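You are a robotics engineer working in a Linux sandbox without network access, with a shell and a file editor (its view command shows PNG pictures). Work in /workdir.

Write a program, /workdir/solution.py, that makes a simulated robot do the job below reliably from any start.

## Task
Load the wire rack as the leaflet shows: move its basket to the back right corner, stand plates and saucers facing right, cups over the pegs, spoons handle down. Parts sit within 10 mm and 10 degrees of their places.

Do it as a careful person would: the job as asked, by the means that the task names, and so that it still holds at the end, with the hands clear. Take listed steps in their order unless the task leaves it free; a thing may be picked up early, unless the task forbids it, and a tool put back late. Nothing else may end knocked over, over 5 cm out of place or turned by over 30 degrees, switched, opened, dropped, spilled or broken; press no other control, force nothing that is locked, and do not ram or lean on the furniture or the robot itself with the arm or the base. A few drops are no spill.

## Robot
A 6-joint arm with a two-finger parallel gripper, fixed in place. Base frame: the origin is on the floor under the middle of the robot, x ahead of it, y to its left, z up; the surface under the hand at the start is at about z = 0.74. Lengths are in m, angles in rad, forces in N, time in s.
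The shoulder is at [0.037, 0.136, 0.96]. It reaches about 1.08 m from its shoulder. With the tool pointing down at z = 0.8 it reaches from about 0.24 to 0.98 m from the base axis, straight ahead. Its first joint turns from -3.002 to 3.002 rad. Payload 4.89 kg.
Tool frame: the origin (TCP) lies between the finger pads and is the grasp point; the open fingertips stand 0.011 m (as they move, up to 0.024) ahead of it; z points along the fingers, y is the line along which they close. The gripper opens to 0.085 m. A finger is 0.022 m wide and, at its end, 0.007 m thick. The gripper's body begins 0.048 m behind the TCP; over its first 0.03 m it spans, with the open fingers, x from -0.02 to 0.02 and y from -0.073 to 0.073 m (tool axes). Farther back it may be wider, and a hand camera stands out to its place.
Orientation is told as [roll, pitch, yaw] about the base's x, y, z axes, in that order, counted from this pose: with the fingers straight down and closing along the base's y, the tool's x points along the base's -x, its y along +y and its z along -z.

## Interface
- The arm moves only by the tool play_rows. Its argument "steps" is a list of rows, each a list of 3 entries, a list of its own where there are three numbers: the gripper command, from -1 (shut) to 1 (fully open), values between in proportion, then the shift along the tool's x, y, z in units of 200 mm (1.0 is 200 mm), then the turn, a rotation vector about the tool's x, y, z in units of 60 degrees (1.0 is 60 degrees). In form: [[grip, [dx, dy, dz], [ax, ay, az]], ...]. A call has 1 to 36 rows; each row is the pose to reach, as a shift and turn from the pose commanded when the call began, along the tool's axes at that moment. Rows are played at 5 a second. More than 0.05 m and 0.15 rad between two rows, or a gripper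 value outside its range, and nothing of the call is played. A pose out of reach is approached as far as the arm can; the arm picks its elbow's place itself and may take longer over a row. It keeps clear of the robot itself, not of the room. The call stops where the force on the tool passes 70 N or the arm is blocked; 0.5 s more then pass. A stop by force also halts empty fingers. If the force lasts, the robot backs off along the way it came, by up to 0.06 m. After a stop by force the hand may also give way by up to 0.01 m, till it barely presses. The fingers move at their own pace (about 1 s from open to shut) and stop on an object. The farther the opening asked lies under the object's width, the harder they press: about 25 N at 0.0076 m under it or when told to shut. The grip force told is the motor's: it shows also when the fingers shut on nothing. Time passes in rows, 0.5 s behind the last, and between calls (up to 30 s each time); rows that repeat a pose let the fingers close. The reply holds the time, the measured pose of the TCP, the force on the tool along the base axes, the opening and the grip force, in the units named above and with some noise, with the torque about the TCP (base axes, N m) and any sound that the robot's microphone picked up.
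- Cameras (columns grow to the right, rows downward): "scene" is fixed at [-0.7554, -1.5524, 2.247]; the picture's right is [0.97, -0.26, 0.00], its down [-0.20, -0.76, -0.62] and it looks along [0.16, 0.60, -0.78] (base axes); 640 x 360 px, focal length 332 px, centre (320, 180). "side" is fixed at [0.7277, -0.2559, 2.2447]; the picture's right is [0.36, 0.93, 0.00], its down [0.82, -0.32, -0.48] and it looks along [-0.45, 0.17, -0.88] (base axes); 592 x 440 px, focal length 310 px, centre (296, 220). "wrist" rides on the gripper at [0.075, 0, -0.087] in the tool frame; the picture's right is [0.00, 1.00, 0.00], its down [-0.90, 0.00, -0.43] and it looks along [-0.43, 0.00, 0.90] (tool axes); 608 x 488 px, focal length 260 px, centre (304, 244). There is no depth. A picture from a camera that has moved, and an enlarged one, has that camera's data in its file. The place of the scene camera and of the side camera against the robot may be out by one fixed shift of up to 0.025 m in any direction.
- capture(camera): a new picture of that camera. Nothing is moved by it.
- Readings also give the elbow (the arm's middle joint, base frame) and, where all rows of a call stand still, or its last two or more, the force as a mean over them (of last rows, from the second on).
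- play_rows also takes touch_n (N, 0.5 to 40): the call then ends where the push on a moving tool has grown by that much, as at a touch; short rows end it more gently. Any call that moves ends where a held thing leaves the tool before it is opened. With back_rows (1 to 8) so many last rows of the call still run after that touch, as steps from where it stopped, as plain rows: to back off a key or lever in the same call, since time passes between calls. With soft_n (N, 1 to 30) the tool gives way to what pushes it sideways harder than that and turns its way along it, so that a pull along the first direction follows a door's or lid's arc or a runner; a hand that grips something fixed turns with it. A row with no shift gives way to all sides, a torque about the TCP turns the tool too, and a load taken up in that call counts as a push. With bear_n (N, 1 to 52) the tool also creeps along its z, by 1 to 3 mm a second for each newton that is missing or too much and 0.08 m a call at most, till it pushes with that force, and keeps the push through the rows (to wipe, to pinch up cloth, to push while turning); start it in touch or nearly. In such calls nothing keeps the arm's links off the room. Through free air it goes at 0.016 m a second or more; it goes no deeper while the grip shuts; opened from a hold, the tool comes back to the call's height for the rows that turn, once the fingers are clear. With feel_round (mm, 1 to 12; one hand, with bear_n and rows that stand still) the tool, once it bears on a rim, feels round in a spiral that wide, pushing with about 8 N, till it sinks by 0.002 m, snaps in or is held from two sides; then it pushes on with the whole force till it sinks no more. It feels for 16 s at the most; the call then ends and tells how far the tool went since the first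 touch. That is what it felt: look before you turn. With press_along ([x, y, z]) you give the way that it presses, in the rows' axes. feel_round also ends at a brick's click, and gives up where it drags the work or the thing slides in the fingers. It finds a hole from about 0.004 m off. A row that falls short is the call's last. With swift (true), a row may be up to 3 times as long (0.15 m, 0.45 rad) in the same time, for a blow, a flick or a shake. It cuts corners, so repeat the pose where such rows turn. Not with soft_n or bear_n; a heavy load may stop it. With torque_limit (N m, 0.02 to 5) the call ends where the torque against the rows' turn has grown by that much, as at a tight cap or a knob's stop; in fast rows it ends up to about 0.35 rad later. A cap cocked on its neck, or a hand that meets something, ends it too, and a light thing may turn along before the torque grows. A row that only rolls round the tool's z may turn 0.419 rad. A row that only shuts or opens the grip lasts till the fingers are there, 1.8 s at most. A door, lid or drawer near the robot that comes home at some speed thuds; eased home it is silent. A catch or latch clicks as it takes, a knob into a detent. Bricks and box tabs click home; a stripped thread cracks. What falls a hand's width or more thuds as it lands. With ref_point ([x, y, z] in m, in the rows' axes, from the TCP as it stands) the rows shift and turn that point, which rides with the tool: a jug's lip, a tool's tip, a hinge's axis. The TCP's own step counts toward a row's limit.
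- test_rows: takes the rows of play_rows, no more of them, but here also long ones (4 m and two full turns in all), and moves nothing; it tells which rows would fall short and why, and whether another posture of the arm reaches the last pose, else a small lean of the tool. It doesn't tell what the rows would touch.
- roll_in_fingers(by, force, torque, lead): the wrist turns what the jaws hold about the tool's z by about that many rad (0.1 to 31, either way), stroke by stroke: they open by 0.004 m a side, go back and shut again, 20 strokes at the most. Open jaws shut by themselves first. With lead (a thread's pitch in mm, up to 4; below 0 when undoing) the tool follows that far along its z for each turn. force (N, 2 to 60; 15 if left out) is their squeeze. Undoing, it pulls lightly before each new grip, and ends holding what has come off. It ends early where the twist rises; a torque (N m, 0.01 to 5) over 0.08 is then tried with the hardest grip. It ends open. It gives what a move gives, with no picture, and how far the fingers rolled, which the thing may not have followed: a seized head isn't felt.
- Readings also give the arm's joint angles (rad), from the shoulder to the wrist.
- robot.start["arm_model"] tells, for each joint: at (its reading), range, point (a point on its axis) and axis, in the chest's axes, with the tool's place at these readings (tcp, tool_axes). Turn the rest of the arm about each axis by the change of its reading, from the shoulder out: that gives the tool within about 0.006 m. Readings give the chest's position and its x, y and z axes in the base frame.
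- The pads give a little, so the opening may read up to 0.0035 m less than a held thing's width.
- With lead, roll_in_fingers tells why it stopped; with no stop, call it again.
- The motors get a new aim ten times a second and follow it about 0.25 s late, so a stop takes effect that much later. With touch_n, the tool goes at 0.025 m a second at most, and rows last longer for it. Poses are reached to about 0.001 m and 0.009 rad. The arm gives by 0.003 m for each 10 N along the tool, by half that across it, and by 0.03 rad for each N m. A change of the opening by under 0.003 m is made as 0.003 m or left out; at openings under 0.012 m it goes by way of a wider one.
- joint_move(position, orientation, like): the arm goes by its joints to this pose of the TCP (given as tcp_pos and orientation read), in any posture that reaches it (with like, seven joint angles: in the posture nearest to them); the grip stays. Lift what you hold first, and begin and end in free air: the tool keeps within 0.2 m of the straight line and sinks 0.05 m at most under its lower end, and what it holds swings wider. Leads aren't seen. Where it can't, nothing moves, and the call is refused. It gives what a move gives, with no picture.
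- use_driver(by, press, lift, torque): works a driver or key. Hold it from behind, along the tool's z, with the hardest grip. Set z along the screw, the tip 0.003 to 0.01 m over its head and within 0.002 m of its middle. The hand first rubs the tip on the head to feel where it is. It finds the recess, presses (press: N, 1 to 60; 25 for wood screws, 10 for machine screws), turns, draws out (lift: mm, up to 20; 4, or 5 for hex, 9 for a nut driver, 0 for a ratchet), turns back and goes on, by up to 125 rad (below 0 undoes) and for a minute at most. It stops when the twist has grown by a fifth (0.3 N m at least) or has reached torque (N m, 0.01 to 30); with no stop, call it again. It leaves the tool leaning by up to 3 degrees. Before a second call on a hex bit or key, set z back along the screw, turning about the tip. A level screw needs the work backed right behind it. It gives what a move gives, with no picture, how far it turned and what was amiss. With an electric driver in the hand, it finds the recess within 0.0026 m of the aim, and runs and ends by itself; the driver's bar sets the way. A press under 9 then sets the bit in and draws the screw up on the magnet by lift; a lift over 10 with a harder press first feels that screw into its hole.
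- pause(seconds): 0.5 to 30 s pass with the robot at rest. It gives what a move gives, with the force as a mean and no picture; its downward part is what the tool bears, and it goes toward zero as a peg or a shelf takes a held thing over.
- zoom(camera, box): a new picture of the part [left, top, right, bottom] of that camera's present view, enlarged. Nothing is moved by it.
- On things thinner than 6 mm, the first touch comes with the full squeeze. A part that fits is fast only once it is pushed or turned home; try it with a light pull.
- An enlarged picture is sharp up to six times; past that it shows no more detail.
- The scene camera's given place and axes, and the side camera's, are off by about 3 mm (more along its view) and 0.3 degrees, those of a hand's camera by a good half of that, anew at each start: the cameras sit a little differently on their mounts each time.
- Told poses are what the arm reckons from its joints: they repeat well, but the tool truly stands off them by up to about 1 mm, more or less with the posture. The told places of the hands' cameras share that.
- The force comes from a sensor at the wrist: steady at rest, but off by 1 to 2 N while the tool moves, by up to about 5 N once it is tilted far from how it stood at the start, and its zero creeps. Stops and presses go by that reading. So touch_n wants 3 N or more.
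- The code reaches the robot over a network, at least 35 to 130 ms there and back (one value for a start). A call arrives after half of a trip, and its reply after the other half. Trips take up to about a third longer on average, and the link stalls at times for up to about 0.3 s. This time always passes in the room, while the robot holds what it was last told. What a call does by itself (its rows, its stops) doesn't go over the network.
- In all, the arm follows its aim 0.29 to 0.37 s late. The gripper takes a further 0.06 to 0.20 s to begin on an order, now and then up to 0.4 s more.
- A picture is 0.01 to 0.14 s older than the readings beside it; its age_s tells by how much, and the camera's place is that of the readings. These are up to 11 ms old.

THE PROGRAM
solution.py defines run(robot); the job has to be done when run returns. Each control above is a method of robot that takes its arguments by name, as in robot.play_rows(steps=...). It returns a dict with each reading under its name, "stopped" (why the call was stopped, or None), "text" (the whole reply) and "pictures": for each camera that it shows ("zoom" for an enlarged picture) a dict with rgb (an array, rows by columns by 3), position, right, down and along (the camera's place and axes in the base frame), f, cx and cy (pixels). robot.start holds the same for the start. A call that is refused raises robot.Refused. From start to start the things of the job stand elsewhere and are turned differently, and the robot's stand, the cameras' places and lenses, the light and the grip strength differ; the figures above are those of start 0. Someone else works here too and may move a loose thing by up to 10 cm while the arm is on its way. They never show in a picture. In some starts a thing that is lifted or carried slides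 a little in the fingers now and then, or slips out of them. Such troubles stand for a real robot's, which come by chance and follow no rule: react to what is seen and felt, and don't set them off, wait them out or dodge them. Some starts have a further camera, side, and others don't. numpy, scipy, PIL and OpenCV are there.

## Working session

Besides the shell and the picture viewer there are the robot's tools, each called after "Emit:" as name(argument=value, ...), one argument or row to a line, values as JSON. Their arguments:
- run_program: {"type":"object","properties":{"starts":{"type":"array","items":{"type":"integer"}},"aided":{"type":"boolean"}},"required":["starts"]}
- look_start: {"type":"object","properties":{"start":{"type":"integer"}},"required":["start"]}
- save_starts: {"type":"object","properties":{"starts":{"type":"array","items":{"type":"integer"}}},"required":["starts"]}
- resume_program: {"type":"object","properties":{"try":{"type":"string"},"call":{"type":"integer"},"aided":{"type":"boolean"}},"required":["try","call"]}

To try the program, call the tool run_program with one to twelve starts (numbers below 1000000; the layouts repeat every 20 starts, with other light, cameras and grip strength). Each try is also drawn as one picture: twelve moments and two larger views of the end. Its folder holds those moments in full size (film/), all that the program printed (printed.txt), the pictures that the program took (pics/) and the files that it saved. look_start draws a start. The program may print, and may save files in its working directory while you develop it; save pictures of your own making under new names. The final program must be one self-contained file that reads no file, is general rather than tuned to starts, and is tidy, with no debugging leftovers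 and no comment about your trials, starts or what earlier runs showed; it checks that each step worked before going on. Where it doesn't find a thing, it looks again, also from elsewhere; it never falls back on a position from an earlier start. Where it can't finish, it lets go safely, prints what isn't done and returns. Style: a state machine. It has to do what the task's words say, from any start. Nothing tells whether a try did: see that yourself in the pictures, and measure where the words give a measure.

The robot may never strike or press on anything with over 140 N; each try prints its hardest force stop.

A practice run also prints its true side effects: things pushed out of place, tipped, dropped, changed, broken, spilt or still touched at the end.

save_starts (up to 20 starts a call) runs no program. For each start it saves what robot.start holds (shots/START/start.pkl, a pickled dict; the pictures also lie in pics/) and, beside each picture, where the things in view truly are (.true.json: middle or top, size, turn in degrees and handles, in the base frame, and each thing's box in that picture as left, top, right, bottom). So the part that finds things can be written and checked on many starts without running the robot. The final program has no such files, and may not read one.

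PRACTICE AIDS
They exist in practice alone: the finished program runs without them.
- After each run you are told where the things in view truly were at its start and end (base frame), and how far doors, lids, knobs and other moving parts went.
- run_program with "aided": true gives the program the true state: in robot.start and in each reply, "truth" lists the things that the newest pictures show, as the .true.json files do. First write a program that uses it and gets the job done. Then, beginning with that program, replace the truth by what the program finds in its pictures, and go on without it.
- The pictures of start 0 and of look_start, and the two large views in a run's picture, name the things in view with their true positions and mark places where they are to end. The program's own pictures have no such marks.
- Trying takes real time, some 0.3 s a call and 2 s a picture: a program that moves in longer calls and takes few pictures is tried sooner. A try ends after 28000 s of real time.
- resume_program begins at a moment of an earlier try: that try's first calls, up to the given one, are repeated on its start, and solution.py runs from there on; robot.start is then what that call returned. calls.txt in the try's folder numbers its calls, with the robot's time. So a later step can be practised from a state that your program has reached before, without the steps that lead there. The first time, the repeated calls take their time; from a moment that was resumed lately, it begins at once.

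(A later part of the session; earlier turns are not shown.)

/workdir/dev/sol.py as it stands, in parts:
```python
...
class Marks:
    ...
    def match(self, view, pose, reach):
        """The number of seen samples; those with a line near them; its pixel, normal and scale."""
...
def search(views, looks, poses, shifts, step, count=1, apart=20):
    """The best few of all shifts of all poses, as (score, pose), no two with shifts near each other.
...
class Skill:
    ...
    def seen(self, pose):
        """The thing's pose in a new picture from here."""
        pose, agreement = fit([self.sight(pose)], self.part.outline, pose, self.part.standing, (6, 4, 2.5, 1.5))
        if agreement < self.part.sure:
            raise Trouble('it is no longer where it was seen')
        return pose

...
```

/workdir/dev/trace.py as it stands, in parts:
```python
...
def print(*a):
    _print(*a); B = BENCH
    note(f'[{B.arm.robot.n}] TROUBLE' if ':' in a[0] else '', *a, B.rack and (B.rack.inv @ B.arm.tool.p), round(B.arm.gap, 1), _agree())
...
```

```bash
cd /workdir && cat > dev/sumlog.py <<'E'
import sys,re
for d in sys.argv[1:]:
    print('==',d); lines=[l.rstrip() for l in open(d+'/log.txt')]; lastb=None; seen=set(); final={}
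    for l in lines:
        l=re.sub(r' \[[0-9., ]*\]$','',l) if 'exam' in l else l
        m=re.match(r'\[(\d+)\] (\w+ ?\d?) exam (\w+) (.*)',l)
        if 'TROUBLE' in l: print(l[:150])
        if not m: continue
        label=m[2].strip(); final[label]=l
        if label=='basket':
            v=[float(x) for x in re.findall(r'-?\d+\.\d*',m[4])[:4]]
            if lastb is None or max(abs(a-b) for a,b in zip(v,lastb))>0.8: print(l[:110]); lastb=v
        elif m[3]!='GOOD':
            if label.startswith('spoon') and label not in seen: seen.add(label)
            else: print(l[:120])
    for k,l in final.items():
        if k.startswith('spoon'): print('  final',l[:120])
E
python3 dev/sumlog.py runs/021_start{16,17,18,19,22,26}
```

```text
== runs/021_start16
[41] basket exam GOOD [100.9 -85.8  82.1] y0.2 t0.0 | T[100 -86  82] y-90 t0
[297] TROUBLE cup 3: it is no longer where it was seen [  30.4 -365.    92.1] 70.9 [0.06]
  final [637] spoon 1 exam GOOD [104.6 -20.   90.5] lean[ 4. -0.] f1 | T[104 -20  90] y1 t94
  final [643] spoon 4 exam GOOD [ 106.1 -153.    89.9] lean[4. 0.] f2 | T[ 105 -153   90] y2 t94
  final [649] spoon 2 exam GOOD [105.5 -58.6  90.1] lean[3. 0.] f-0 | T[105 -58  90] y-1 t94
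  final [582] spoon 3 exam GOOD [ 105.7 -113.9   90.2] lean[4. 0.] f1 | T[ 105 -114   90] y2 t94
== runs/021_start17
[39] basket exam GOOD [102.1 -83.8  82.1] y0.2 t0.0 | T[102 -84  83] y-90 t0
[235] TROUBLE cup 1: it is no longer where it was seen [  30.5 -265.5   92.6] 70.1 [0.02]
  final [637] spoon 1 exam GOOD [105.9 -16.6  90.3] lean[ 5. -0.] f-0 | T[106 -17  91] y1 t95
  final [643] spoon 4 exam GOOD [ 106.8 -150.5   90.1] lean[ 5. -0.] f0 | T[ 107 -151   91] y0 t95
  final [649] spoon 2 exam GOOD [106.7 -55.1  89.7] lean[ 5. -0.] f-0 | T[106 -55  91] y0 t95
  final [582] spoon 3 exam GOOD [ 106.6 -111.3   90. ] lean[ 4. -0.] f1 | T[ 107 -112   91] y0 t95
== runs/021_start18
[39] basket exam GOOD [101.1 -84.1  82.1] y-0.1 t0.0 | T[101 -83  82] y-90 t0
[235] TROUBLE cup 1: it is no longer where it was seen [  30.9 -264.8   92.6] 70.0 [0.06]
[250] TROUBLE cup 1: it slipped out of the fingers [ 118.5 -264.3   94. ] 44.4 []
[486] TROUBLE spoon 2: it slipped out of the fingers [ -66.5 -343.5   69.2] 0.0 []
[559] TROUBLE spoon 3: it slipped out of the fingers [ -66.2 -396.6   69.6] 0.0 []
  final [672] spoon 1 exam GOOD [105.7 -19.5  89.9] lean[ 5. -0.] f0 | T[106 -19  90] y0 t96
  final [678] spoon 4 exam GOOD [ 105.7 -152.4   90.1] lean[5. 0.] f1 | T[ 106 -152   90] y0 t95
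  final [684] spoon 2 exam GOOD [105.1 -55.8  90.3] lean[ 5. -0.] f-0 | T[106 -55  90] y0 t95
  final [617] spoon 3 exam GOOD [ 105.6 -113.    90.1] lean[ 5. -0.] f1 | T[ 106 -112   90] y0 t95
== runs/021_start19
[41] basket exam GOOD [101.3 -84.1  82.1] y-0.2 t0.0 | T[102 -85  81] y-90 t0
[270] TROUBLE cup 2: it is no longer where it was seen [ 117.2 -264.2   92.2] 70.4 [0.0]
  final [639] spoon 1 exam GOOD [104.5 -17.8  89.8] lean[ 6. -0.] f0 | T[106 -18  89] y1 t96
  final [645] spoon 4 exam GOOD [ 105.5 -151.6   89.8] lean[5. 0.] f0 | T[ 107 -152   89] y0 t95
  final [651] spoon 2 exam GOOD [104.6 -55.6  89.9] lean[ 4. -0.] f-2 | T[107 -56  89] y-2 t94
  final [584] spoon 3 exam GOOD [ 104.6 -112.9   89.9] lean[6. 0.] f1 | T[ 107 -113   89] y2 t96
== runs/021_start22
[39] basket exam GOOD [101.  -84.7  82.1] y-0.0 t0.0 | T[101 -86  82] y-90 t0
  final [631] spoon 1 exam GOOD [105.6 -16.6  90.1] lean[ 4. -0.] f-0 | T[105 -18  90] y0 t95
  final [637] spoon 4 exam GOOD [ 105.7 -148.8   90. ] lean[ 4. -0.] f0 | T[ 106 -150   90] y0 t94
  final [643] spoon 2 exam GOOD [105.5 -55.   89.8] lean[ 5. -0.] f-1 | T[105 -56  90] y0 t95
  final [576] spoon 3 exam GOOD [ 105.2 -114.1   89.8] lean[4. 0.] f0 | T[ 106 -115   90] y1 t95
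== runs/021_start26
[39] basket exam GOOD [101.2 -84.9  82.1] y-0.0 t0.0 | T[100 -85  84] y-90 t0
[47] TROUBLE plate 1: it is no longer where it was seen [-31.2 278.4 201.2] 24.5 [0.3]
[555] TROUBLE spoon 3: there is no room for the hand [138.6 -85.5 213.5] 12.9 []
[562] spoon 3 exam bad [ 105.6 -108.7   88. ] lean[10. 15.] f-105 | T[ 105 -109   89] y59 t73
[589] spoon 3 exam bad [ 109.3 -120.7   89.9] lean[3. 3.] f22 | T[ 106 -121   92] y37 t94
[592] basket exam GOOD [101.4 -87.9  82.1] y3.8 t0.0 | T[100 -88  84] y-86 t0
[677] spoon 1 exam bad [100.3 -18.8  90.9] lean[8. 3.] f5 | T[ 99 -19  92] y22 t98
[777] spoon 2 exam bad [ 92.8 -62.1  89.2] lean[-9. -0.] f5 | T[ 91 -61  91] y-176 t81
[871] spoon 4 exam bad [  99.  -156.6   89.9] lean[-8. -0.] f3 | T[  97 -157   92] y-176 t83
  final [953] spoon 1 exam GOOD [102.5 -23.4  90.5] lean[4. 1.] f4 | T[101 -23  92] y4 t94
  final [898] spoon 4 exam GOOD [  98.1 -154.2   89.8] lean[-5. -0.] f5 | T[  96 -155   92] y-176 t85
  final [959] spoon 2 exam GOOD [104.  -58.2  90.4] lean[5. 1.] f4 | T[103 -58  92] y5 t94
  final [965] spoon 3 exam GOOD [ 108.7 -116.    90.3] lean[4. 0.] f4 | T[ 107 -116   92] y4 t94
```

```bash
cd /workdir && awk '/^\[39\]/,/^\[8[0-9]\]/' runs/021_start26/log.txt | grep -v "^  rack" | cut -c1-170 | head -20;  awk '/^\[52[0-9]\] basket/,/^\[62[0-9]\]/' runs/021_start26/log.txt | grep -v "^  rack"| cut -c1-170 | head -70
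```

```text
[39] basket exam GOOD [101.2 -84.9  82.1] y-0.0 t0.0 | T[100 -85  84] y-90 t0 [0.66, 0.86, 0.86]
[43] plate 1 find 3 [-30.5 255.1  83.5] l21.9 y-90 | T[-31 261  85] y-90 t74 [0.4, 0.53, 0.41]
[47] TROUBLE plate 1: it is no longer where it was seen [-31.2 278.4 201.2] 24.5 [0.3]
[52] plate 1 find 3 [-30.2 261.6  83.4] l15.1 y-90 | T[-31 261  85] y-90 t74 [0.46, 0.6, 0.52]
  [60] took 4.1 yaw-0 [-30.4 261.8  82.9] l15.7 y-90 | T[-31 261  85] y-90 t75 [0.86]
  hand [-57.1 158.2 268.9] l6.3 y-90 | T[-58 157 270] y-83 t84 [0.91, 0.59]
    touch [  1.3  -0.8 -17.7] [-1.2  0.3  0.2]
    touch [  1.4  -0.7 -17.7] [-1.1  0.3  0.7]
    felt [ 0.1 -0.2  2.3]
[79] plate 1 exam GOOD [-58.5 145.   98. ] l11.6 y-90 | T[-60 145 100] y-86 t78 [0.63, 0.95, 0.57]
[84] plate 2 find 2 [-30.5 295.   83.6] l15.1 y-90 | T[-32 295  85] y-90 t74 [0.79, 0.43]
[527] basket exam GOOD [101.5 -84.7  82.1] y0.0 t0.0 | T[100 -85  84] y-90 t0 [0.51, 0.82, 0.82]
[529] spoon 3 find 1 [ -86.5 -396.1   10.8] y0 | T[ -88 -396   13] y0 t0 [0.99, 0.2, 0.32, 0.28]
  [537] took 6.8 yaw0 [ -88.1 -396.    10.8] y0 | T[ -87 -395   13] y-1 t0 [0.93]
      [539] travel [  85.8 -120.6  213.1] 6.8 [-3.3  2.  -3.5] B T[100 -85  84] y-90 t0 S T[  99 -112  195] y-77 t90
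      [541] insert [  87.9 -121.4  199.1] 6.8 [-3.6  1.5 -3.7] B T[100 -85  84] y-90 t0 S T[ 101 -113  181] y-38 t90
      [542] feel [  87.9 -121.4  170.5] 6.8 [-3.6  1.6 -3.4] B T[100 -85  84] y-90 t0 S T[ 101 -113  152] y-43 t90
      [543] feel [  88.1 -121.4  127.6] 6.8 [-3.8  1.4 -3.4] B T[100 -85  84] y-90 t0 S T[ 101 -113  109] y-87 t90
      [544] release [  88.1 -121.4  127.6] 12.9 [-3.8  1.4 -3.4] B T[101 -86  84] y-90 t0 S T[ 105 -112   96] y40 t74
      [545] insert [  76.5 -128.2  127.8] 12.9 [-3.8  2.6 -3.2] B T[100 -85  84] y-90 t0 S T[ 104 -109   89] y59 t73
[552] spoon 3 exam bad [ 106.3 -108.7   88.3] lean[ 8. 14.] f-104 | T[ 104 -109   89] y59 t73 [0.76, 0.77, 0.77, 0.65, 0.68, 0.77]
      [553] travel [138.3 -85.7 213.5] 12.9 [-0.2  0.6  0.1] B T[100 -85  84] y-90 t0 S T[106 -58  92] y0 t93
[555] basket exam GOOD [101.7 -84.7  82. ] y0.1 t0.0 | T[100 -85  84] y-90 t0 [0.51, 0.79, 0.78]
[555] TROUBLE spoon 3: there is no room for the hand [138.6 -85.5 213.5] 12.9 []
      [556] let_go [138.6 -85.3 213.6] 12.9 [-0.3  0.7  0.2] B T[100 -85  84] y-90 t0 S T[106 -58  92] y0 t93
[562] spoon 3 exam bad [ 105.6 -108.7   88. ] lean[10. 15.] f-105 | T[ 105 -109   89] y59 t73 [0.77, 0.77, 0.68, 0.63, 0.67, 0.78]
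      [563] travel [138.7 -85.4 213.3] 12.9 [ 0.   0.6 -0. ] B T[100 -85  84] y-90 t0 S T[106 -58  92] y0 t93
[565] basket exam GOOD [101.4 -84.9  82.1] y-0.0 t0.0 | T[100 -85  84] y-90 t0 [0.51, 0.72, 0.72]
      [566] travel [113.5 -94.4 185.1] 43.9 [0.2 2.3 0.5] B T[100 -85  84] y-90 t0 S T[ 104 -109   89] y59 t73
      [567] reach [113.5 -94.4 185.2] 43.9 [0.4 2.4 0.6] B T[100 -85  84] y-90 t0 S T[ 104 -109   89] y59 t73
      [569] feel [ 109.9 -102.4  150.7] 43.9 [0.5 1.3 0.5] B T[100 -85  84] y-90 t0 S T[ 104 -109   89] y59 t73
      [570] close [ 110.1 -102.4  152.2] 7.5 [1.4 1.3 2.9] B T[ 94 -78  84] y-91 t0 S T[  98 -104   90] y58 t76
  [570] took 7.5 yaw-81 [ 102.1 -111.3   89.2] lean[ 6. 14.] f-174 | T[  98 -104   90] y58 t76 []
      [571] lift [112.9 -98.3 180.7] 7.5 [ 0.9  1.3 -0.7] B T[ 94 -76  84] y-90 t0 S T[101 -99 118] y59 t77
      [572] stand [ 105.3 -120.1  183.6] 7.5 [ 0.3  1.  -0.2] B T[ 94 -76  84] y-90 t0 S T[ 101 -105  122] y-66 t91
      [573] stand [  98.2 -105.9  183. ] 7.5 [0.  0.7 0.6] B T[ 96 -89  84] y-88 t0 S T[ 100 -122  121] y104 t90
      [575] feel [ 108.7 -105.8  160.6] 7.5 [-0.1  0.8  0.3] B T[101 -88  84] y-86 t0 S T[ 107 -122   99] y43 t93
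      [576] feel [ 108.7 -105.6  153.8] 7.5 [0.3 0.8 1.8] B T[101 -88  84] y-86 t0 S T[ 106 -121   92] y40 t94
    touch [-0.4 -0.4 -9.3] [0.3 0.8 1.8]
      [578] feel [ 108.7 -105.5  153.8] 7.5 [0.5 1.1 2.3] B T[101 -88  84] y-86 t0 S T[ 106 -121   92] y41 t94
    touch [-0.4 -0.5 -9.3] [0.5 1.1 2.3]
    felt [0.5 0.  1.4]
      [580] seat [ 108.7 -105.5  153.8] 7.5 [0.2 0.9 2. ] B T[101 -88  84] y-86 t0 S T[ 106 -121   92] y40 t94
      [581] release [ 108.7 -105.7  153.9] 32.0 [0.5 0.7 1.1] B T[101 -88  84] y-86 t0 S T[ 106 -121   92] y37 t94
      [582] stand [ 108.5 -105.6  188.5] 32.0 [-0.4  1.2  0. ] B T[101 -88  84] y-86 t0 S T[ 106 -121   92] y37 t94
      [583] travel [ 108.2 -105.6  212.6] 32.0 [-0.5  0.6  0.1] B T[101 -88  84] y-86 t0 S T[ 106 -121   92] y37 t94
[589] spoon 3 exam bad [ 109.3 -120.7   89.9] lean[3. 3.] f22 | T[ 106 -121   92] y37 t94 [0.85, 0.57, 0.62, 0.62, 0.41, 0.86]
      [590] travel [138.9 -85.  214.3] 32.0 [-0.4  0.6  0.3] B T[101 -88  84] y-86 t0 S T[ 106 -121   92] y37 t94
[592] basket exam GOOD [101.4 -87.9  82.1] y3.8 t0.0 | T[100 -88  84] y-86 t0 [0.48, 0.71, 0.72]
      [593] travel [  96.9 -119.   187.3] 43.9 [-0.7  1.1  0. ] B T[100 -88  84] y-86 t0 S T[ 106 -121   92] y37 t94
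      [594] reach [  96.7 -119.1  186.2] 43.9 [-0.6  1.   0.4] B T[100 -88  84] y-86 t0 S T[ 106 -121   92] y37 t94
      [596] feel [  99.3 -120.   152.4] 43.9 [0.1 0.7 0.6] B T[100 -88  84] y-86 t0 S T[ 106 -121   92] y37 t94
      [597] close [  99.3 -120.   152.3] 7.1 [-0.1  0.9  0.5] B T[100 -88  84] y-86 t0 S T[ 102 -121   92] y-205 t87
  [597] took 7.1 yaw100 [ 102.4 -121.4   89.6] lean[-3.  2.] f10 | T[ 102 -121   92] y-205 t87 []
      [598] lift [  97.4 -113.4  182.5] 7.1 [-0.5  0.7 -0.3] B T[100 -88  84] y-86 t0 S T[ 100 -114  122] y-205 t87
      [599] stand [ 101.1 -117.1  182.8] 7.1 [0.1 0.9 0.2] B T[100 -88  84] y-86 t0 S T[ 100 -117  123] y-115 t90
      [600] stand [ 101.5 -116.1  182.1] 7.1 [-0.6  1.1 -0.1] B T[100 -88  84] y-86 t0 S T[ 101 -116  122] y-218 t90
      [602] feel [ 109.9 -115.1  159.6] 7.1 [0.1 1.  1.3] B T[100 -88  84] y-86 t0 S T[ 106 -115  100] y0 t93
      [603] feel [ 110.5 -115.8  152.3] 7.1 [0.  1.5 1.2] B T[100 -88  84] y-86 t0 S T[ 106 -117   92] y5 t94
    touch [-0.2  0.1 -8.8] [0.  1.5 1.2]
      [605] feel [ 110.6 -115.8  152.2] 7.1 [-0.1  1.3  1. ] B T[100 -88  84] y-86 t0 S T[ 106 -117   92] y5 t94
    touch [-0.3  0.  -8.7] [-0.1  1.3  1. ]
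    felt [ 0.6 -0.   1.2]
      [607] seat [ 110.6 -115.8  152.3] 7.1 [0.  1.2 1. ] B T[100 -88  84] y-86 t0 S T[ 106 -117   92] y5 t94
      [608] release [ 110.5 -115.8  152.3] 32.0 [0.1 1.4 0.3] B T[100 -88  84] y-86 t0 S T[ 107 -116   92] y3 t94
      [609] stand [ 110.  -116.   187.3] 32.0 [-0.1  0.8  0. ] B T[100 -88  84] y-86 t0 S T[ 107 -116   92] y3 t94
      [610] travel [ 110.3 -116.1  212.3] 32.0 [-0.1  0.8  0.1] B T[100 -88  84] y-86 t0 S T[ 107 -116   92] y3 t94
[616] spoon 3 exam GOOD [ 108.3 -116.1   90.5] lean[4. 0.] f4 | T[ 107 -116   92] y3 t94 [0.94, 0.94, 0.62, 0.56, 0.58, 0.94]
[619] basket exam GOOD [101.5 -87.8  82.1] y4.0 t0.0 | T[100 -88  84] y-86 t0 [0.52, 0.79, 0.79]
[623] plate 1 exam GOOD [-58.9 143.8  98.2] l13.8 y-90 | T[-60 147 100] y-86 t78 [0.48, 0.48, 0.42]
```

```bash
cd /workdir && python3 - <<'E'
import glob,re
for d in sorted(glob.glob('runs/019_*')+glob.glob('runs/02[01]_*')):
    L=[l.rstrip() for l in open(d+'/log.txt') if not l.startswith('  rack')]
    for i,l in enumerate(L):
        if re.search(r'\] release',l) and ' insert ' in L[i+1]:
            ex=next(x for x in L[i:] if ' exam ' in x)
            took=next(x for x in L[i::-1] if ' took ' in x)
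            S=lambda x:re.sub(r'\s+',' ',x.split(' S T')[1])
            gap=re.search(r'\] ([\d.]+) \[',l)[1]
            prev=next(x for x in L[i-1::-1] if ' S T' in x)
            print(d[5:].replace('_start','/'),re.search(r'spoon \d',ex)[0][-1],re.search(r'yaw\S+',took)[0],gap,S(prev)[:16],'|',S(l),'|',S(L[i+1]),'| tw',(int(re.search(r' f(-?\d+)',ex)[1])%360)-180)
E
```

```text
019/15 1 yaw6 12.8 [108 -18 108] y9 | [112 -14 89] y-7 t80 | [112 -14 89] y-7 t80 | tw 11
019/15 4 yaw0 12.8 [ 107 -150 111]  | [ 111 -152 87] y-52 t79 | [ 111 -152 87] y-52 t79 | tw 1
019/15 2 yaw0 12.8 [108 -56 112] y9 | [112 -55 88] y-44 t79 | [112 -55 88] y-44 t79 | tw -3
019/6 1 yaw0 12.8 [104 -20 110] y8 | [110 -15 91] y42 t84 | [110 -15 91] y42 t84 | tw -19
019/6 4 yaw-0 12.8 [ 103 -152 111]  | [ 111 -150 91] y45 t84 | [ 110 -147 90] y50 t84 | tw -14
019/6 2 yaw5 12.8 [106 -56 116] y8 | [112 -55 90] y-44 t79 | [112 -55 90] y-44 t79 | tw -6
019/6 3 yaw0 12.8 [ 106 -115 111]  | [ 112 -114 91] y43 t83 | [ 112 -114 91] y43 t83 | tw -15
020/1 1 yaw6 12.7 [104 -20 109] y1 | [108 -16 87] y54 t76 | [108 -16 87] y54 t76 | tw 17
020/1 4 yaw-0 12.7 [ 105 -151 108]  | [ 109 -151 88] y-1 t79 | [ 109 -151 88] y-1 t79 | tw 0
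020/1 2 yaw0 12.7 [105 -56 110] y9 | [109 -59 87] y-39 t78 | [109 -59 87] y-39 t78 | tw -6
020/1 3 yaw0 11.2 [ 105 -112 108]  | [ 109 -108 90] y-28 t85 | [ 107 -115 87] y-55 t90 | tw 81
020/12 1 yaw6 12.8 [105 -19 110] y8 | [109 -13 96] y-6 t82 | [109 -20 89] y-48 t87 | tw 30
020/12 4 yaw-1 12.8 [ 105 -152 110]  | [ 111 -147 88] y48 t79 | [ 111 -147 88] y48 t79 | tw -1
020/12 2 yaw0 12.8 [103 -57 112] y9 | [109 -50 89] y-18 t79 | [109 -50 89] y-18 t79 | tw -9
020/12 3 yaw0 12.8 [ 105 -112 109]  | [ 110 -106 95] y12 t81 | [ 110 -105 89] y17 t81 | tw 33
020/2 1 yaw-0 12.7 [104 -19 110] y9 | [109 -16 93] y-27 t78 | [109 -22 89] y-48 t80 | tw 5
020/2 4 yaw6 12.7 [ 104 -152 109]  | [ 109 -148 89] y47 t79 | [ 109 -148 89] y47 t79 | tw -1
020/2 2 yaw0 12.7 [105 -56 112] y8 | [110 -56 89] y-46 t78 | [110 -56 89] y-46 t78 | tw -6
020/2 3 yaw0 12.7 [ 105 -114 105]  | [ 112 -115 92] y35 t77 | [ 111 -115 89] y40 t79 | tw -3
020/7 1 yaw5 12.9 [104 -21 110] y8 | [110 -17 89] y42 t78 | [110 -17 89] y42 t78 | tw 11
020/7 4 yaw-0 12.9 [ 104 -151 111]  | [ 110 -150 89] y49 t83 | [ 110 -150 89] y49 t83 | tw -13
020/7 2 yaw-0 12.9 [105 -57 112] y9 | [110 -58 89] y-43 t79 | [110 -58 89] y-43 t79 | tw -2
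020/7 3 yaw-0 12.9 [ 105 -115 110]  | [ 110 -112 90] y33 t79 | [ 110 -112 90] y33 t79 | tw 15
021/16 1 yaw-0 12.9 [103 -21 107] y1 | [107 -16 89] y34 t79 | [107 -16 89] y34 t79 | tw -1
021/16 4 yaw5 12.9 [ 104 -151 108]  | [ 107 -148 88] y48 t79 | [ 107 -148 88] y48 t79 | tw -4
021/16 2 yaw-0 12.9 [104 -57 110] y9 | [107 -57 88] y-46 t78 | [107 -57 88] y-46 t78 | tw -8
021/16 3 yaw-0 12.9 [ 103 -114 108]  | [ 107 -112 93] y29 t75 | [ 107 -112 89] y33 t79 | tw 2
021/17 1 yaw6 12.8 [102 -18 110] y7 | [108 -16 89] y54 t77 | [108 -16 89] y54 t77 | tw 11
021/17 4 yaw0 12.8 [ 103 -150 107]  | [ 109 -153 89] y-51 t79 | [ 109 -153 89] y-51 t79 | tw 5
021/17 2 yaw-0 12.8 [103 -55 111] y9 | [109 -56 92] y16 t78 | [109 -56 90] y19 t80 | tw -10
021/17 3 yaw-0 12.8 [ 103 -111 106]  | [ 108 -109 90] y26 t82 | [ 107 -151 91] y0 t95 | tw -21
021/18 1 yaw5 12.8 [103 -17 109] y1 | [108 -12 89] y24 t79 | [108 -12 89] y24 t79 | tw 8
021/18 4 yaw-0 12.8 [ 103 -150 109]  | [ 108 -151 89] y31 t79 | [ 108 -151 89] y31 t79 | tw -2
021/18 2 yaw-1 12.8 [103 -54 111] y8 | [108 -53 89] y-9 t79 | [108 -53 89] y-9 t79 | tw -8
021/18 3 yaw-6 13.2 [ 104 -111 107]  | [ 108 -111 89] y44 t79 | [ 108 -109 89] y34 t79 | tw -3
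021/19 1 yaw6 12.9 [105 -19 110] y1 | [110 -16 86] y52 t78 | [110 -16 86] y52 t78 | tw 0
021/19 4 yaw0 12.9 [ 105 -150 110]  | [ 110 -153 87] y-51 t79 | [ 110 -153 87] y-51 t79 | tw 3
021/19 2 yaw-0 12.9 [105 -56 109] y8 | [110 -56 87] y-45 t79 | [110 -56 87] y-45 t79 | tw 1
021/19 3 yaw-0 12.9 [ 104 -112 109]  | [ 109 -108 88] y4 t81 | [ 109 -108 88] y4 t81 | tw 22
021/22 1 yaw5 12.9 [102 -19 109] y- | [108 -17 88] y45 t79 | [108 -17 88] y45 t79 | tw 1
021/22 4 yaw-0 12.9 [ 103 -151 108]  | [ 108 -149 88] y47 t79 | [ 108 -149 88] y47 t79 | tw -3
021/22 2 yaw-0 12.9 [103 -56 108] y8 | [108 -59 88] y-42 t78 | [108 -59 88] y-42 t78 | tw -7
021/22 3 yaw0 12.9 [ 102 -112 109]  | [ 107 -109 91] y3 t82 | [ 107 -110 90] y-11 t84 | tw 41
021/26 1 yaw-0 12.9 [100 -18 109] y- | [106 -20 91] y1 t82 | [106 -20 91] y1 t82 | tw 28
021/26 4 yaw6 12.9 [ 101 -151 108]  | [ 107 -147 91] y-27 t82 | [ 106 -153 90] y-52 t80 | tw 8
021/26 2 yaw0 12.9 [101 -53 113] y8 | [107 -52 91] y-20 t82 | [107 -52 91] y-20 t82 | tw 14
021/26 3 yaw0 12.9 [ 101 -113 109]  | [ 105 -112 96] y40 t74 | [ 104 -109 89] y59 t73 | tw 76
```

```bash
cd /workdir; ls; ls dev dev/parts runs | head -120; wc -l dev/parts/*.py
```

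```text
dev
layouts.txt
log.txt
pics
runs
shots
solution.py
start0
dev:
aided.py
build.py
collect1.py
dv.py
ed.py
fitrack.py
lib0.py
lib1.py
logger.py
mont.py
parts
parts_v1
parts_v2
r.py
resume.py
sol.py
sumlog.py
tools.py
trace.py

dev/parts:
00_head.py
10_geometry.py
15_hand.py
20_vision.py
30_rack.py
40_parts.py
50_arm.py
55_bench.py
60_skills.py
70_machine.py

runs:
002_start1
003_start0
004_start0
005_start0
006_start0
007_start0
008_start0
009_start0
010_start0
011_start1
011_start2
011_start3
011_start4
011_start5
011_start6
012_start0
013_start10
013_start11
013_start12
013_start13
013_start14
013_start7
013_start8
013_start9
014_start0
014_start10
014_start15
014_start2
014_start6
014_start8
015_start0
016_start0
016_start11
017_start11
018_start11
019_start15
019_start6
020_start1
020_start12
020_start2
020_start7
021_start16
021_start17
021_start18
021_start19
021_start22
021_start26
   11 dev/parts/00_head.py
   96 dev/parts/10_geometry.py
   35 dev/parts/15_hand.py
  233 dev/parts/20_vision.py
   76 dev/parts/30_rack.py
  176 dev/parts/40_parts.py
  134 dev/parts/50_arm.py
  106 dev/parts/55_bench.py
  397 dev/parts/60_skills.py
  144 dev/parts/70_machine.py
 1408 total
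```

```bash
cd /workdir; cat dev/parts/00_head.py dev/parts/10_geometry.py dev/parts/15_hand.py dev/parts/20_vision.py
```

```text
"""Load the wire rack as its leaflet shows: basket, plates and saucers, cups, spoons.

Lengths are in mm and angles in degrees. The rack's frame has x to the back, y to the left and
z up from the board that it stands on. Every thing is found by fitting its outline to pictures
of the hand's camera: before it is gripped, in the hand, and after it is let go.
"""
import cv2
import numpy as np
from scipy.ndimage import map_coordinates
from scipy.spatial.transform import Rotation

# ---------------------------------------------------------------- geometry

EX, EY, EZ = np.eye(3)
DOWN = np.diag([-1.0, 1.0, -1.0])  # tool axes with the fingers straight down


def turn(vector):
    """Rotation matrix of a rotation vector in degrees."""
    return Rotation.from_rotvec(np.array(vector, float), degrees=True).as_matrix()


def turn_of(matrix):
    return Rotation.from_matrix(matrix).as_rotvec(degrees=True)


def unit(v):
    return v / np.maximum(np.linalg.norm(v, axis=-1, keepdims=True), 1e-9)


def angle_between(a, b):
    return np.degrees(np.arccos(np.clip(unit(a) @ unit(b), -1, 1)))


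def swing(a, b):
    """The shortest rotation that takes direction a to direction b."""
    return turn(unit(np.cross(a, b)) * angle_between(a, b))


def wrap(angle, period=360):
    return (angle + period / 2) % period - period / 2


def heading(v):
    return np.degrees(np.arctan2(v[1], v[0]))


def grid(*axes):
    return np.stack(np.meshgrid(*axes, indexing='ij'), -1).reshape(-1, len(axes)).astype(float)


def span(reach, step):
    return np.arange(-reach, reach + step / 2, step)


def stroke(a, b, spacing):
    """Evenly spread points between a and b, and the line's direction at each."""
    a, b = np.array(a, float), np.array(b, float)
    count = max(2, int(np.linalg.norm(b - a) / spacing))
    return a + (b - a) * (np.arange(count)[:, None] + 0.5) / count, np.tile(b - a, (count, 1))


def arc(radius, z=0.0, start=0, end=360, count=36):
    """Points of a circle round the z axis."""
    a = np.radians(start + (end - start) * (np.arange(count) + 0.5) / count)
    return np.column_stack([radius * np.cos(a), radius * np.sin(a), np.full(count, z)])


class Pose:
    """A rigid placement; @ applies it to another pose or to points."""

    def __init__(self, p=(0, 0, 0), R=np.eye(3)):
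        self.p, self.R = np.array(p, float), R

    def __matmul__(self, other):
        if isinstance(other, Pose):
            return Pose(self @ other.p, self.R @ other.R)
        return np.asarray(other, float) @ self.R.T + self.p

    def __add__(self, shift):
        return Pose(self.p + shift, self.R)

    def __sub__(self, shift):
        return Pose(self.p - shift, self.R)

    @property
    def inv(self):
        return Pose(-self.p @ self.R, self.R.T)

    x = property(lambda self: self.R[:, 0])
    y = property(lambda self: self.R[:, 1])
    z = property(lambda self: self.R[:, 2])

    def nudged(self, six):
        """Shifted along and turned about its own axes."""
        return self @ Pose(six[:3], turn(six[3:]))

    def turned_about(self, point, R):
        return Pose(point + R @ (self.p - point), R @ self.R)


def distance(a, b):
    return np.linalg.norm(a.p - b.p)


def level(p, yaw=0.0):
    return Pose(p, turn(EZ * yaw))
# ---------------------------------------------------------------- the hand's shape

def finger_reach(gap):
    """How far the fingertips stand ahead of the TCP at this opening."""
    return 24.3 - 13.3 * (gap / 85) ** 2.3


def hand_boxes(gap):
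    """Lowest and highest corners of boxes round the hand's half on the tool's +y side."""
    pad, tip = gap / 2, finger_reach(gap)
    return np.array([
        [(-11, pad, tip - 8), (11, pad + 7, tip)],
        [(-11, pad, tip - 38), (11, pad + 13.5, tip - 8)],
        [(-13, pad, tip - 46), (13, pad + 22, tip - 38)],
        [(-13, pad, tip - 62), (13, pad + 31, tip - 46)],
        [(-20, 0, -56), (20, min(pad + 45, 73), tip - 62)],
        [(-20, 0, -100), (20, 66 + gap / 12, -56)],
        [(-38, 0, -220), (38, 38, -100)],
        [(-55, 0, -124), (-30, 17, -87)],
        [(38, 0, -130), (98, 15, -86)]])


def hand_corners(gap):
    corners = np.concatenate([grid(*box.T) for box in hand_boxes(gap)])
    return np.concatenate([corners, corners * [1, -1, 1]])


def clearance(tool, gap, points):
    """The least distance from the hand to the points."""
    local = tool.inv @ points
    local = local[np.linalg.norm(local, axis=1) < 250]
    local[:, 1] = abs(local[:, 1])
    boxes = hand_boxes(gap)
    outside = np.maximum(boxes[:, 0] - local[:, None], local[:, None] - boxes[:, 1])
    return np.linalg.norm(np.maximum(outside, 0), axis=-1).min(initial=100)
# ---------------------------------------------------------------- pictures and outline fitting

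HOLE = 8.9  # half the width of a hole in the basket's lid


class View:
    """A picture of the hand's camera, with the camera's and the tool's pose."""

    def __init__(self, picture, tool, gap, mount):
        self.rgb = cv2.GaussianBlur(picture['rgb'].astype(np.float32), (0, 0), 0.7)
        axes = np.column_stack([picture['right'], picture['down'], picture['along']])
        self.told = Pose(np.array(picture['position']) * 1000, Rotation.from_matrix(axes).as_matrix())
        self.camera = self.told.nudged(mount)
        self.f, self.centre = picture['f'], np.array([picture['cx'], picture['cy']])
        self.size = np.array(self.rgb.shape[1::-1])
        self.tool, self.gap, self.channels = tool, gap, {}
        self.window = None  # the pose of a hole, if what lies under it shows only through it

    def project(self, points):
        """Pixels of the points, and how many pixels a millimetre makes there."""
        local = (points - self.camera.p) @ self.camera.R
        scale = self.f / np.maximum(local[..., 2], 1.0)
        return self.centre + local[..., :2] * scale[..., None], scale

    def sees(self, points):
        """Whether the points are in the picture, and hidden neither by the hand nor beside the window."""
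        pixels = self.project(points)[0]
        seen = np.all((pixels > 3) & (pixels < self.size - 3), -1)
        eye = self.tool.inv @ self.camera.p
        ray = self.tool.inv @ points - eye
        for face in (12.0, -12.0):
            share = (face - eye[0]) / np.minimum(ray[..., 0], -1e-6)
            y = abs(eye[1] + share * ray[..., 1]) - self.gap / 2
            z = eye[2] + share * ray[..., 2]
            back = finger_reach(self.gap) - z
            seen &= ~((share < 1) & (back > -2) & ((y > -2) | (z < -48)) & (y < 16 + 0.7 * back))
        if self.window:
            local, eye = self.window.inv @ points, self.window.inv @ self.camera.p
            crossing = local + (eye - local) * local[..., 2:] / (local[..., 2:] - eye[2])
            seen &= (local[..., 2] > 0) | (abs(crossing).max(-1) < HOLE - 0.7)
        return seen

    def channel(self, name, blur=0):
        """A measure of brightness or colour for each pixel, free of exposure and colour cast."""
        if blur and (name, blur) not in self.channels:
            self.channels[name, blur] = cv2.GaussianBlur(self.channel(name), (0, 0), blur)
        if (name, blur) not in self.channels:
            few = self.rgb[::4, ::4].reshape(-1, 3)
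            grey = few[few.min(1) > 0.6 * few.max(1)]
            grey = grey if len(grey) > 200 else few
            white = grey[grey[:, 1] >= np.percentile(grey[:, 1], 90)].mean(0)
            r, g, b = np.moveaxis(self.rgb / np.maximum(white, 20), -1, 0)
            self.channels[name, 0] = CHANNELS[name](r, g, b).astype(np.float32)
        return self.channels[name, blur]

    def sample(self, name, pixels, blur=0):
        return map_coordinates(self.channel(name, blur), np.moveaxis(pixels[..., ::-1] - 0.5, -1, 0),
                               order=1, mode='nearest')


def sharp_edges(image):
    """Complex numbers: the size tells that a sharp edge is there, the angle is twice that of its normal."""
    down, right = np.gradient(image)
    slope = np.hypot(down, right)
    sharp = np.tanh(np.maximum(slope - cv2.GaussianBlur(slope, (0, 0), 3), 0) / 0.008)
    return sharp * np.exp(2j * np.arctan2(down, right))


CHANNELS = {
    'light': lambda r, g, b: np.log(np.minimum(np.minimum(r, g), b) + 0.15),
    'busy': lambda r, g, b: np.tanh(6 * np.hypot(*np.gradient(CHANNELS['light'](r, g, b)))),
    'upright edges': lambda r, g, b: sharp_edges(CHANNELS['light'](r, g, b)).real,
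    'slanted edges': lambda r, g, b: sharp_edges(CHANNELS['light'](r, g, b)).imag,
    'plain': lambda r, g, b: np.minimum(np.minimum(r, g), b),
    'white': lambda r, g, b: np.clip(np.minimum(np.minimum(r, g), b) * 2.5, 0, 1),
    'red': lambda r, g, b: np.clip((r - 1.4 * g) / (r + g + 0.1) * 4, 0, 1),
    'teal': lambda r, g, b: np.clip((np.minimum(g, b) - r) / (r + g + 0.1) * 6, 0, 1),
    'yellow': lambda r, g, b: np.clip((g - b) / (g + b + 0.1) * 2, 0, 1),
    'blue': lambda r, g, b: (b - r) / (b + r + 0.1) * 2 - 0.5 * np.log(r + 0.15),
    'pale': lambda r, g, b: (b - g) / (b + g + 0.1) * 2,
}


def mean_seen(values, seen):
    """Mean of the seen values along the last axis, drawn toward 0 where few are seen."""
    return (values * seen).sum(-1) / np.maximum(seen.sum(-1), seen.shape[-1] / 2)


class Patch:
    """Points on a thing at which a channel is high, or low if the weight is negative."""

    def __init__(self, channel, points, weight=1.0):
        self.channel, self.points, self.weight = channel, points, weight

    def score(self, view, pose, shifts, step):
        points = pose @ self.points + shifts[:, None]
        return self.weight * mean_seen(view.sample(self.channel, view.project(points)[0]), view.sees(points))


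class Marks:
    """Samples along lines that show on a thing, in the thing's own frame.

    A line with a width is a stripe in which the channel is high. One without is an edge, with
    the channel high on the side that `across` points to, or on either side if not `signed`.
    """

    def __init__(self, channel, points, along, across=None, width=0.0, signed=True, least=0.12):
        self.channel, self.points, self.along = channel, points, unit(along)
        self.across = np.cross(EZ, self.along) if across is None else unit(across)
        self.width, self.signed, self.least = width, signed, least

    @classmethod
    def straight(cls, channel, segments, spacing, **kind):
        points, along = zip(*(stroke(a, b, spacing) for a, b in segments))
        return cls(channel, np.concatenate(points), np.concatenate(along), **kind)

    def shown(self, view, pose, points):
        """The samples' pixels, their lines' normals in the picture and the scale there."""
        pixels, scale = view.project(points)
        normal = unit(view.project(points + self.along @ pose.R.T)[0] - pixels)[..., ::-1] * [1, -1]
        if self.signed and not self.width:
            side = view.project(points + self.across @ pose.R.T)[0] - pixels
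            normal *= np.where((side * normal).sum(-1, keepdims=True) < 0, -1, 1)
        return pixels, normal, scale[..., None]

    def strength(self, view, pixels, normal, scale, blur=0):
        """How strongly the line shows at these pixels."""
        def at(offset):
            return view.sample(self.channel, pixels + normal * offset, blur)

        reach = 1.5 + blur
        if not self.width:
            step = at(reach) - at(-reach)
            return step if self.signed else abs(step)
        inner = np.maximum(self.width / 2 * scale - 1.2 - blur, 0)
        rise, fall = at(-inner) - at(-inner - 2 * reach), at(inner) - at(inner + 2 * reach)
        return 0.75 * np.minimum(rise, fall) + 0.25 * np.maximum(rise, fall) * (rise * fall > 0)

    def score(self, view, pose, shifts, step):
        points = pose @ self.points + shifts[:, None]
        blur = round(min(step * view.project(pose.p + shifts.mean(0))[1] / 3, 5))
        strength = self.strength(view, *self.shown(view, pose, points), blur)
        return mean_seen(np.tanh(np.maximum(strength, 0) / (1.5 * self.least)), view.sees(points))

    def match(self, view, pose, reach):
        """The number of seen samples; those with a line near them; its pixel, normal and scale."""
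        points, offsets = pose @ self.points, np.linspace(-reach, reach, 41)
        pixels, normal, scale = self.shown(view, pose, points)
        trials = pixels[:, None] + normal[:, None] * (offsets * scale)[..., None]
        strength = self.strength(view, trials, normal[:, None], scale[:, None])
        middle = strength[:, 1:-1]
        peaks = middle * (middle >= strength[:, :-2]) * (middle >= strength[:, 2:]) * (middle > self.least)
        best = np.argmax(peaks * (1 - 0.5 * (offsets[1:-1] / reach) ** 2), 1) + 1
        seen = view.sees(points)
        found = seen & (peaks.max(1, initial=0) > 0)
        return seen.sum(), self.points[found], trials[found, best[found]], normal[found], scale[found, 0]


class Contour(Marks):
    """Edges that are told from reflections and clutter by their sharpness and direction."""

    def score(self, view, pose, shifts, step):
        points = pose @ self.points + shifts[:, None]
        pixels, normal, scale = self.shown(view, pose, points)
        blur, (nx, ny) = max(round(step * scale.mean() / 3), 1), np.moveaxis(normal, -1, 0)
        along = (view.sample('upright edges', pixels, blur) * (nx * nx - ny * ny)
                 + view.sample('slanted edges', pixels, blur) * 2 * nx * ny)
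        return (along * view.sees(points)).sum(-1) / 12


def misfit(view, pose, matches):
    """How far, in mm, matched samples lie from their lines in the picture."""
    _, points, target, normal, scale = matches
    return ((view.project(pose @ points)[0] - target) * normal).sum(1) / scale


def search(views, looks, poses, shifts, step, count=1, apart=20):
    """The best few of all shifts of all poses, as (score, pose), no two with shifts near each other.

    `looks(eye)` gives the thing's marks and patches as seen from a point in its frame.
    """
    scores = np.array([sum(item.score(view, pose, shifts, step) for view in views
                           for item in looks((pose + shifts.mean(0)).inv @ view.camera.p))
                       for pose in poses]) / len(views)
    top, found = scores.max(0), []
    while len(found) < count and np.isfinite(top.max()):
        best = top.argmax()
        found.append((top[best], poses[scores[:, best].argmax()] + shifts[best]))
        top[np.linalg.norm(shifts - shifts[best], axis=1) < apart] = -np.inf
    return found


def choose(views, looks, poses):
    """The pose that scores best as it is."""
    return search(views, looks, poses, np.zeros((1, 3)), 0)[0][1]


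def solve(residuals, values, slack, outlier):
    """Least squares that discounts residuals beyond `outlier` and draws each value toward 0."""
    for _ in range(4):
        errors = residuals(values)
        slopes = np.column_stack([(residuals(values + step) - errors) / 0.01 for step in np.eye(len(values)) * 0.01])
        weighted = slopes.T / (1 + (errors / outlier) ** 2)
        values = values - np.linalg.solve(weighted @ slopes + np.diag(4 / slack ** 2),
                                          weighted @ errors + 4 * values / slack ** 2)
    return values


def fit(views, outline, pose, slack, reaches=(4, 2.5, 1.5)):
    """Fit a thing's pose to the views; return it with the share of its outline that agrees.

    `outline(eye)` gives the thing's marks as seen from a point in its frame; `slack` tells how
    freely it may shift along and turn about its axes.
    """
    def matches(now, reach):
        return [(view, marks.match(view, now, reach))
                for view in views for marks in outline(now.inv @ view.camera.p)]

    def residuals(six):
        now = pose.nudged(six)
        return np.concatenate([misfit(view, now, m) for view, m in found])

    six = np.zeros(6)
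    for reach in reaches:
        found = matches(pose.nudged(six), reach)
        six = solve(residuals, six, np.maximum(slack, 1e-3), reach / 4)
    found = matches(pose.nudged(six), 1.5)
    return pose.nudged(six), (abs(residuals(six)) < 0.8).sum() / max(sum(m[0] for _, m in found), 20)


def best_fit(views, outline, found, slack, reaches):
    """Fit each pose that a search found; return the one that agrees best, and how well."""
    return max((fit(views, outline, pose, slack, reaches) for _, pose in found), key=lambda item: item[1])
```

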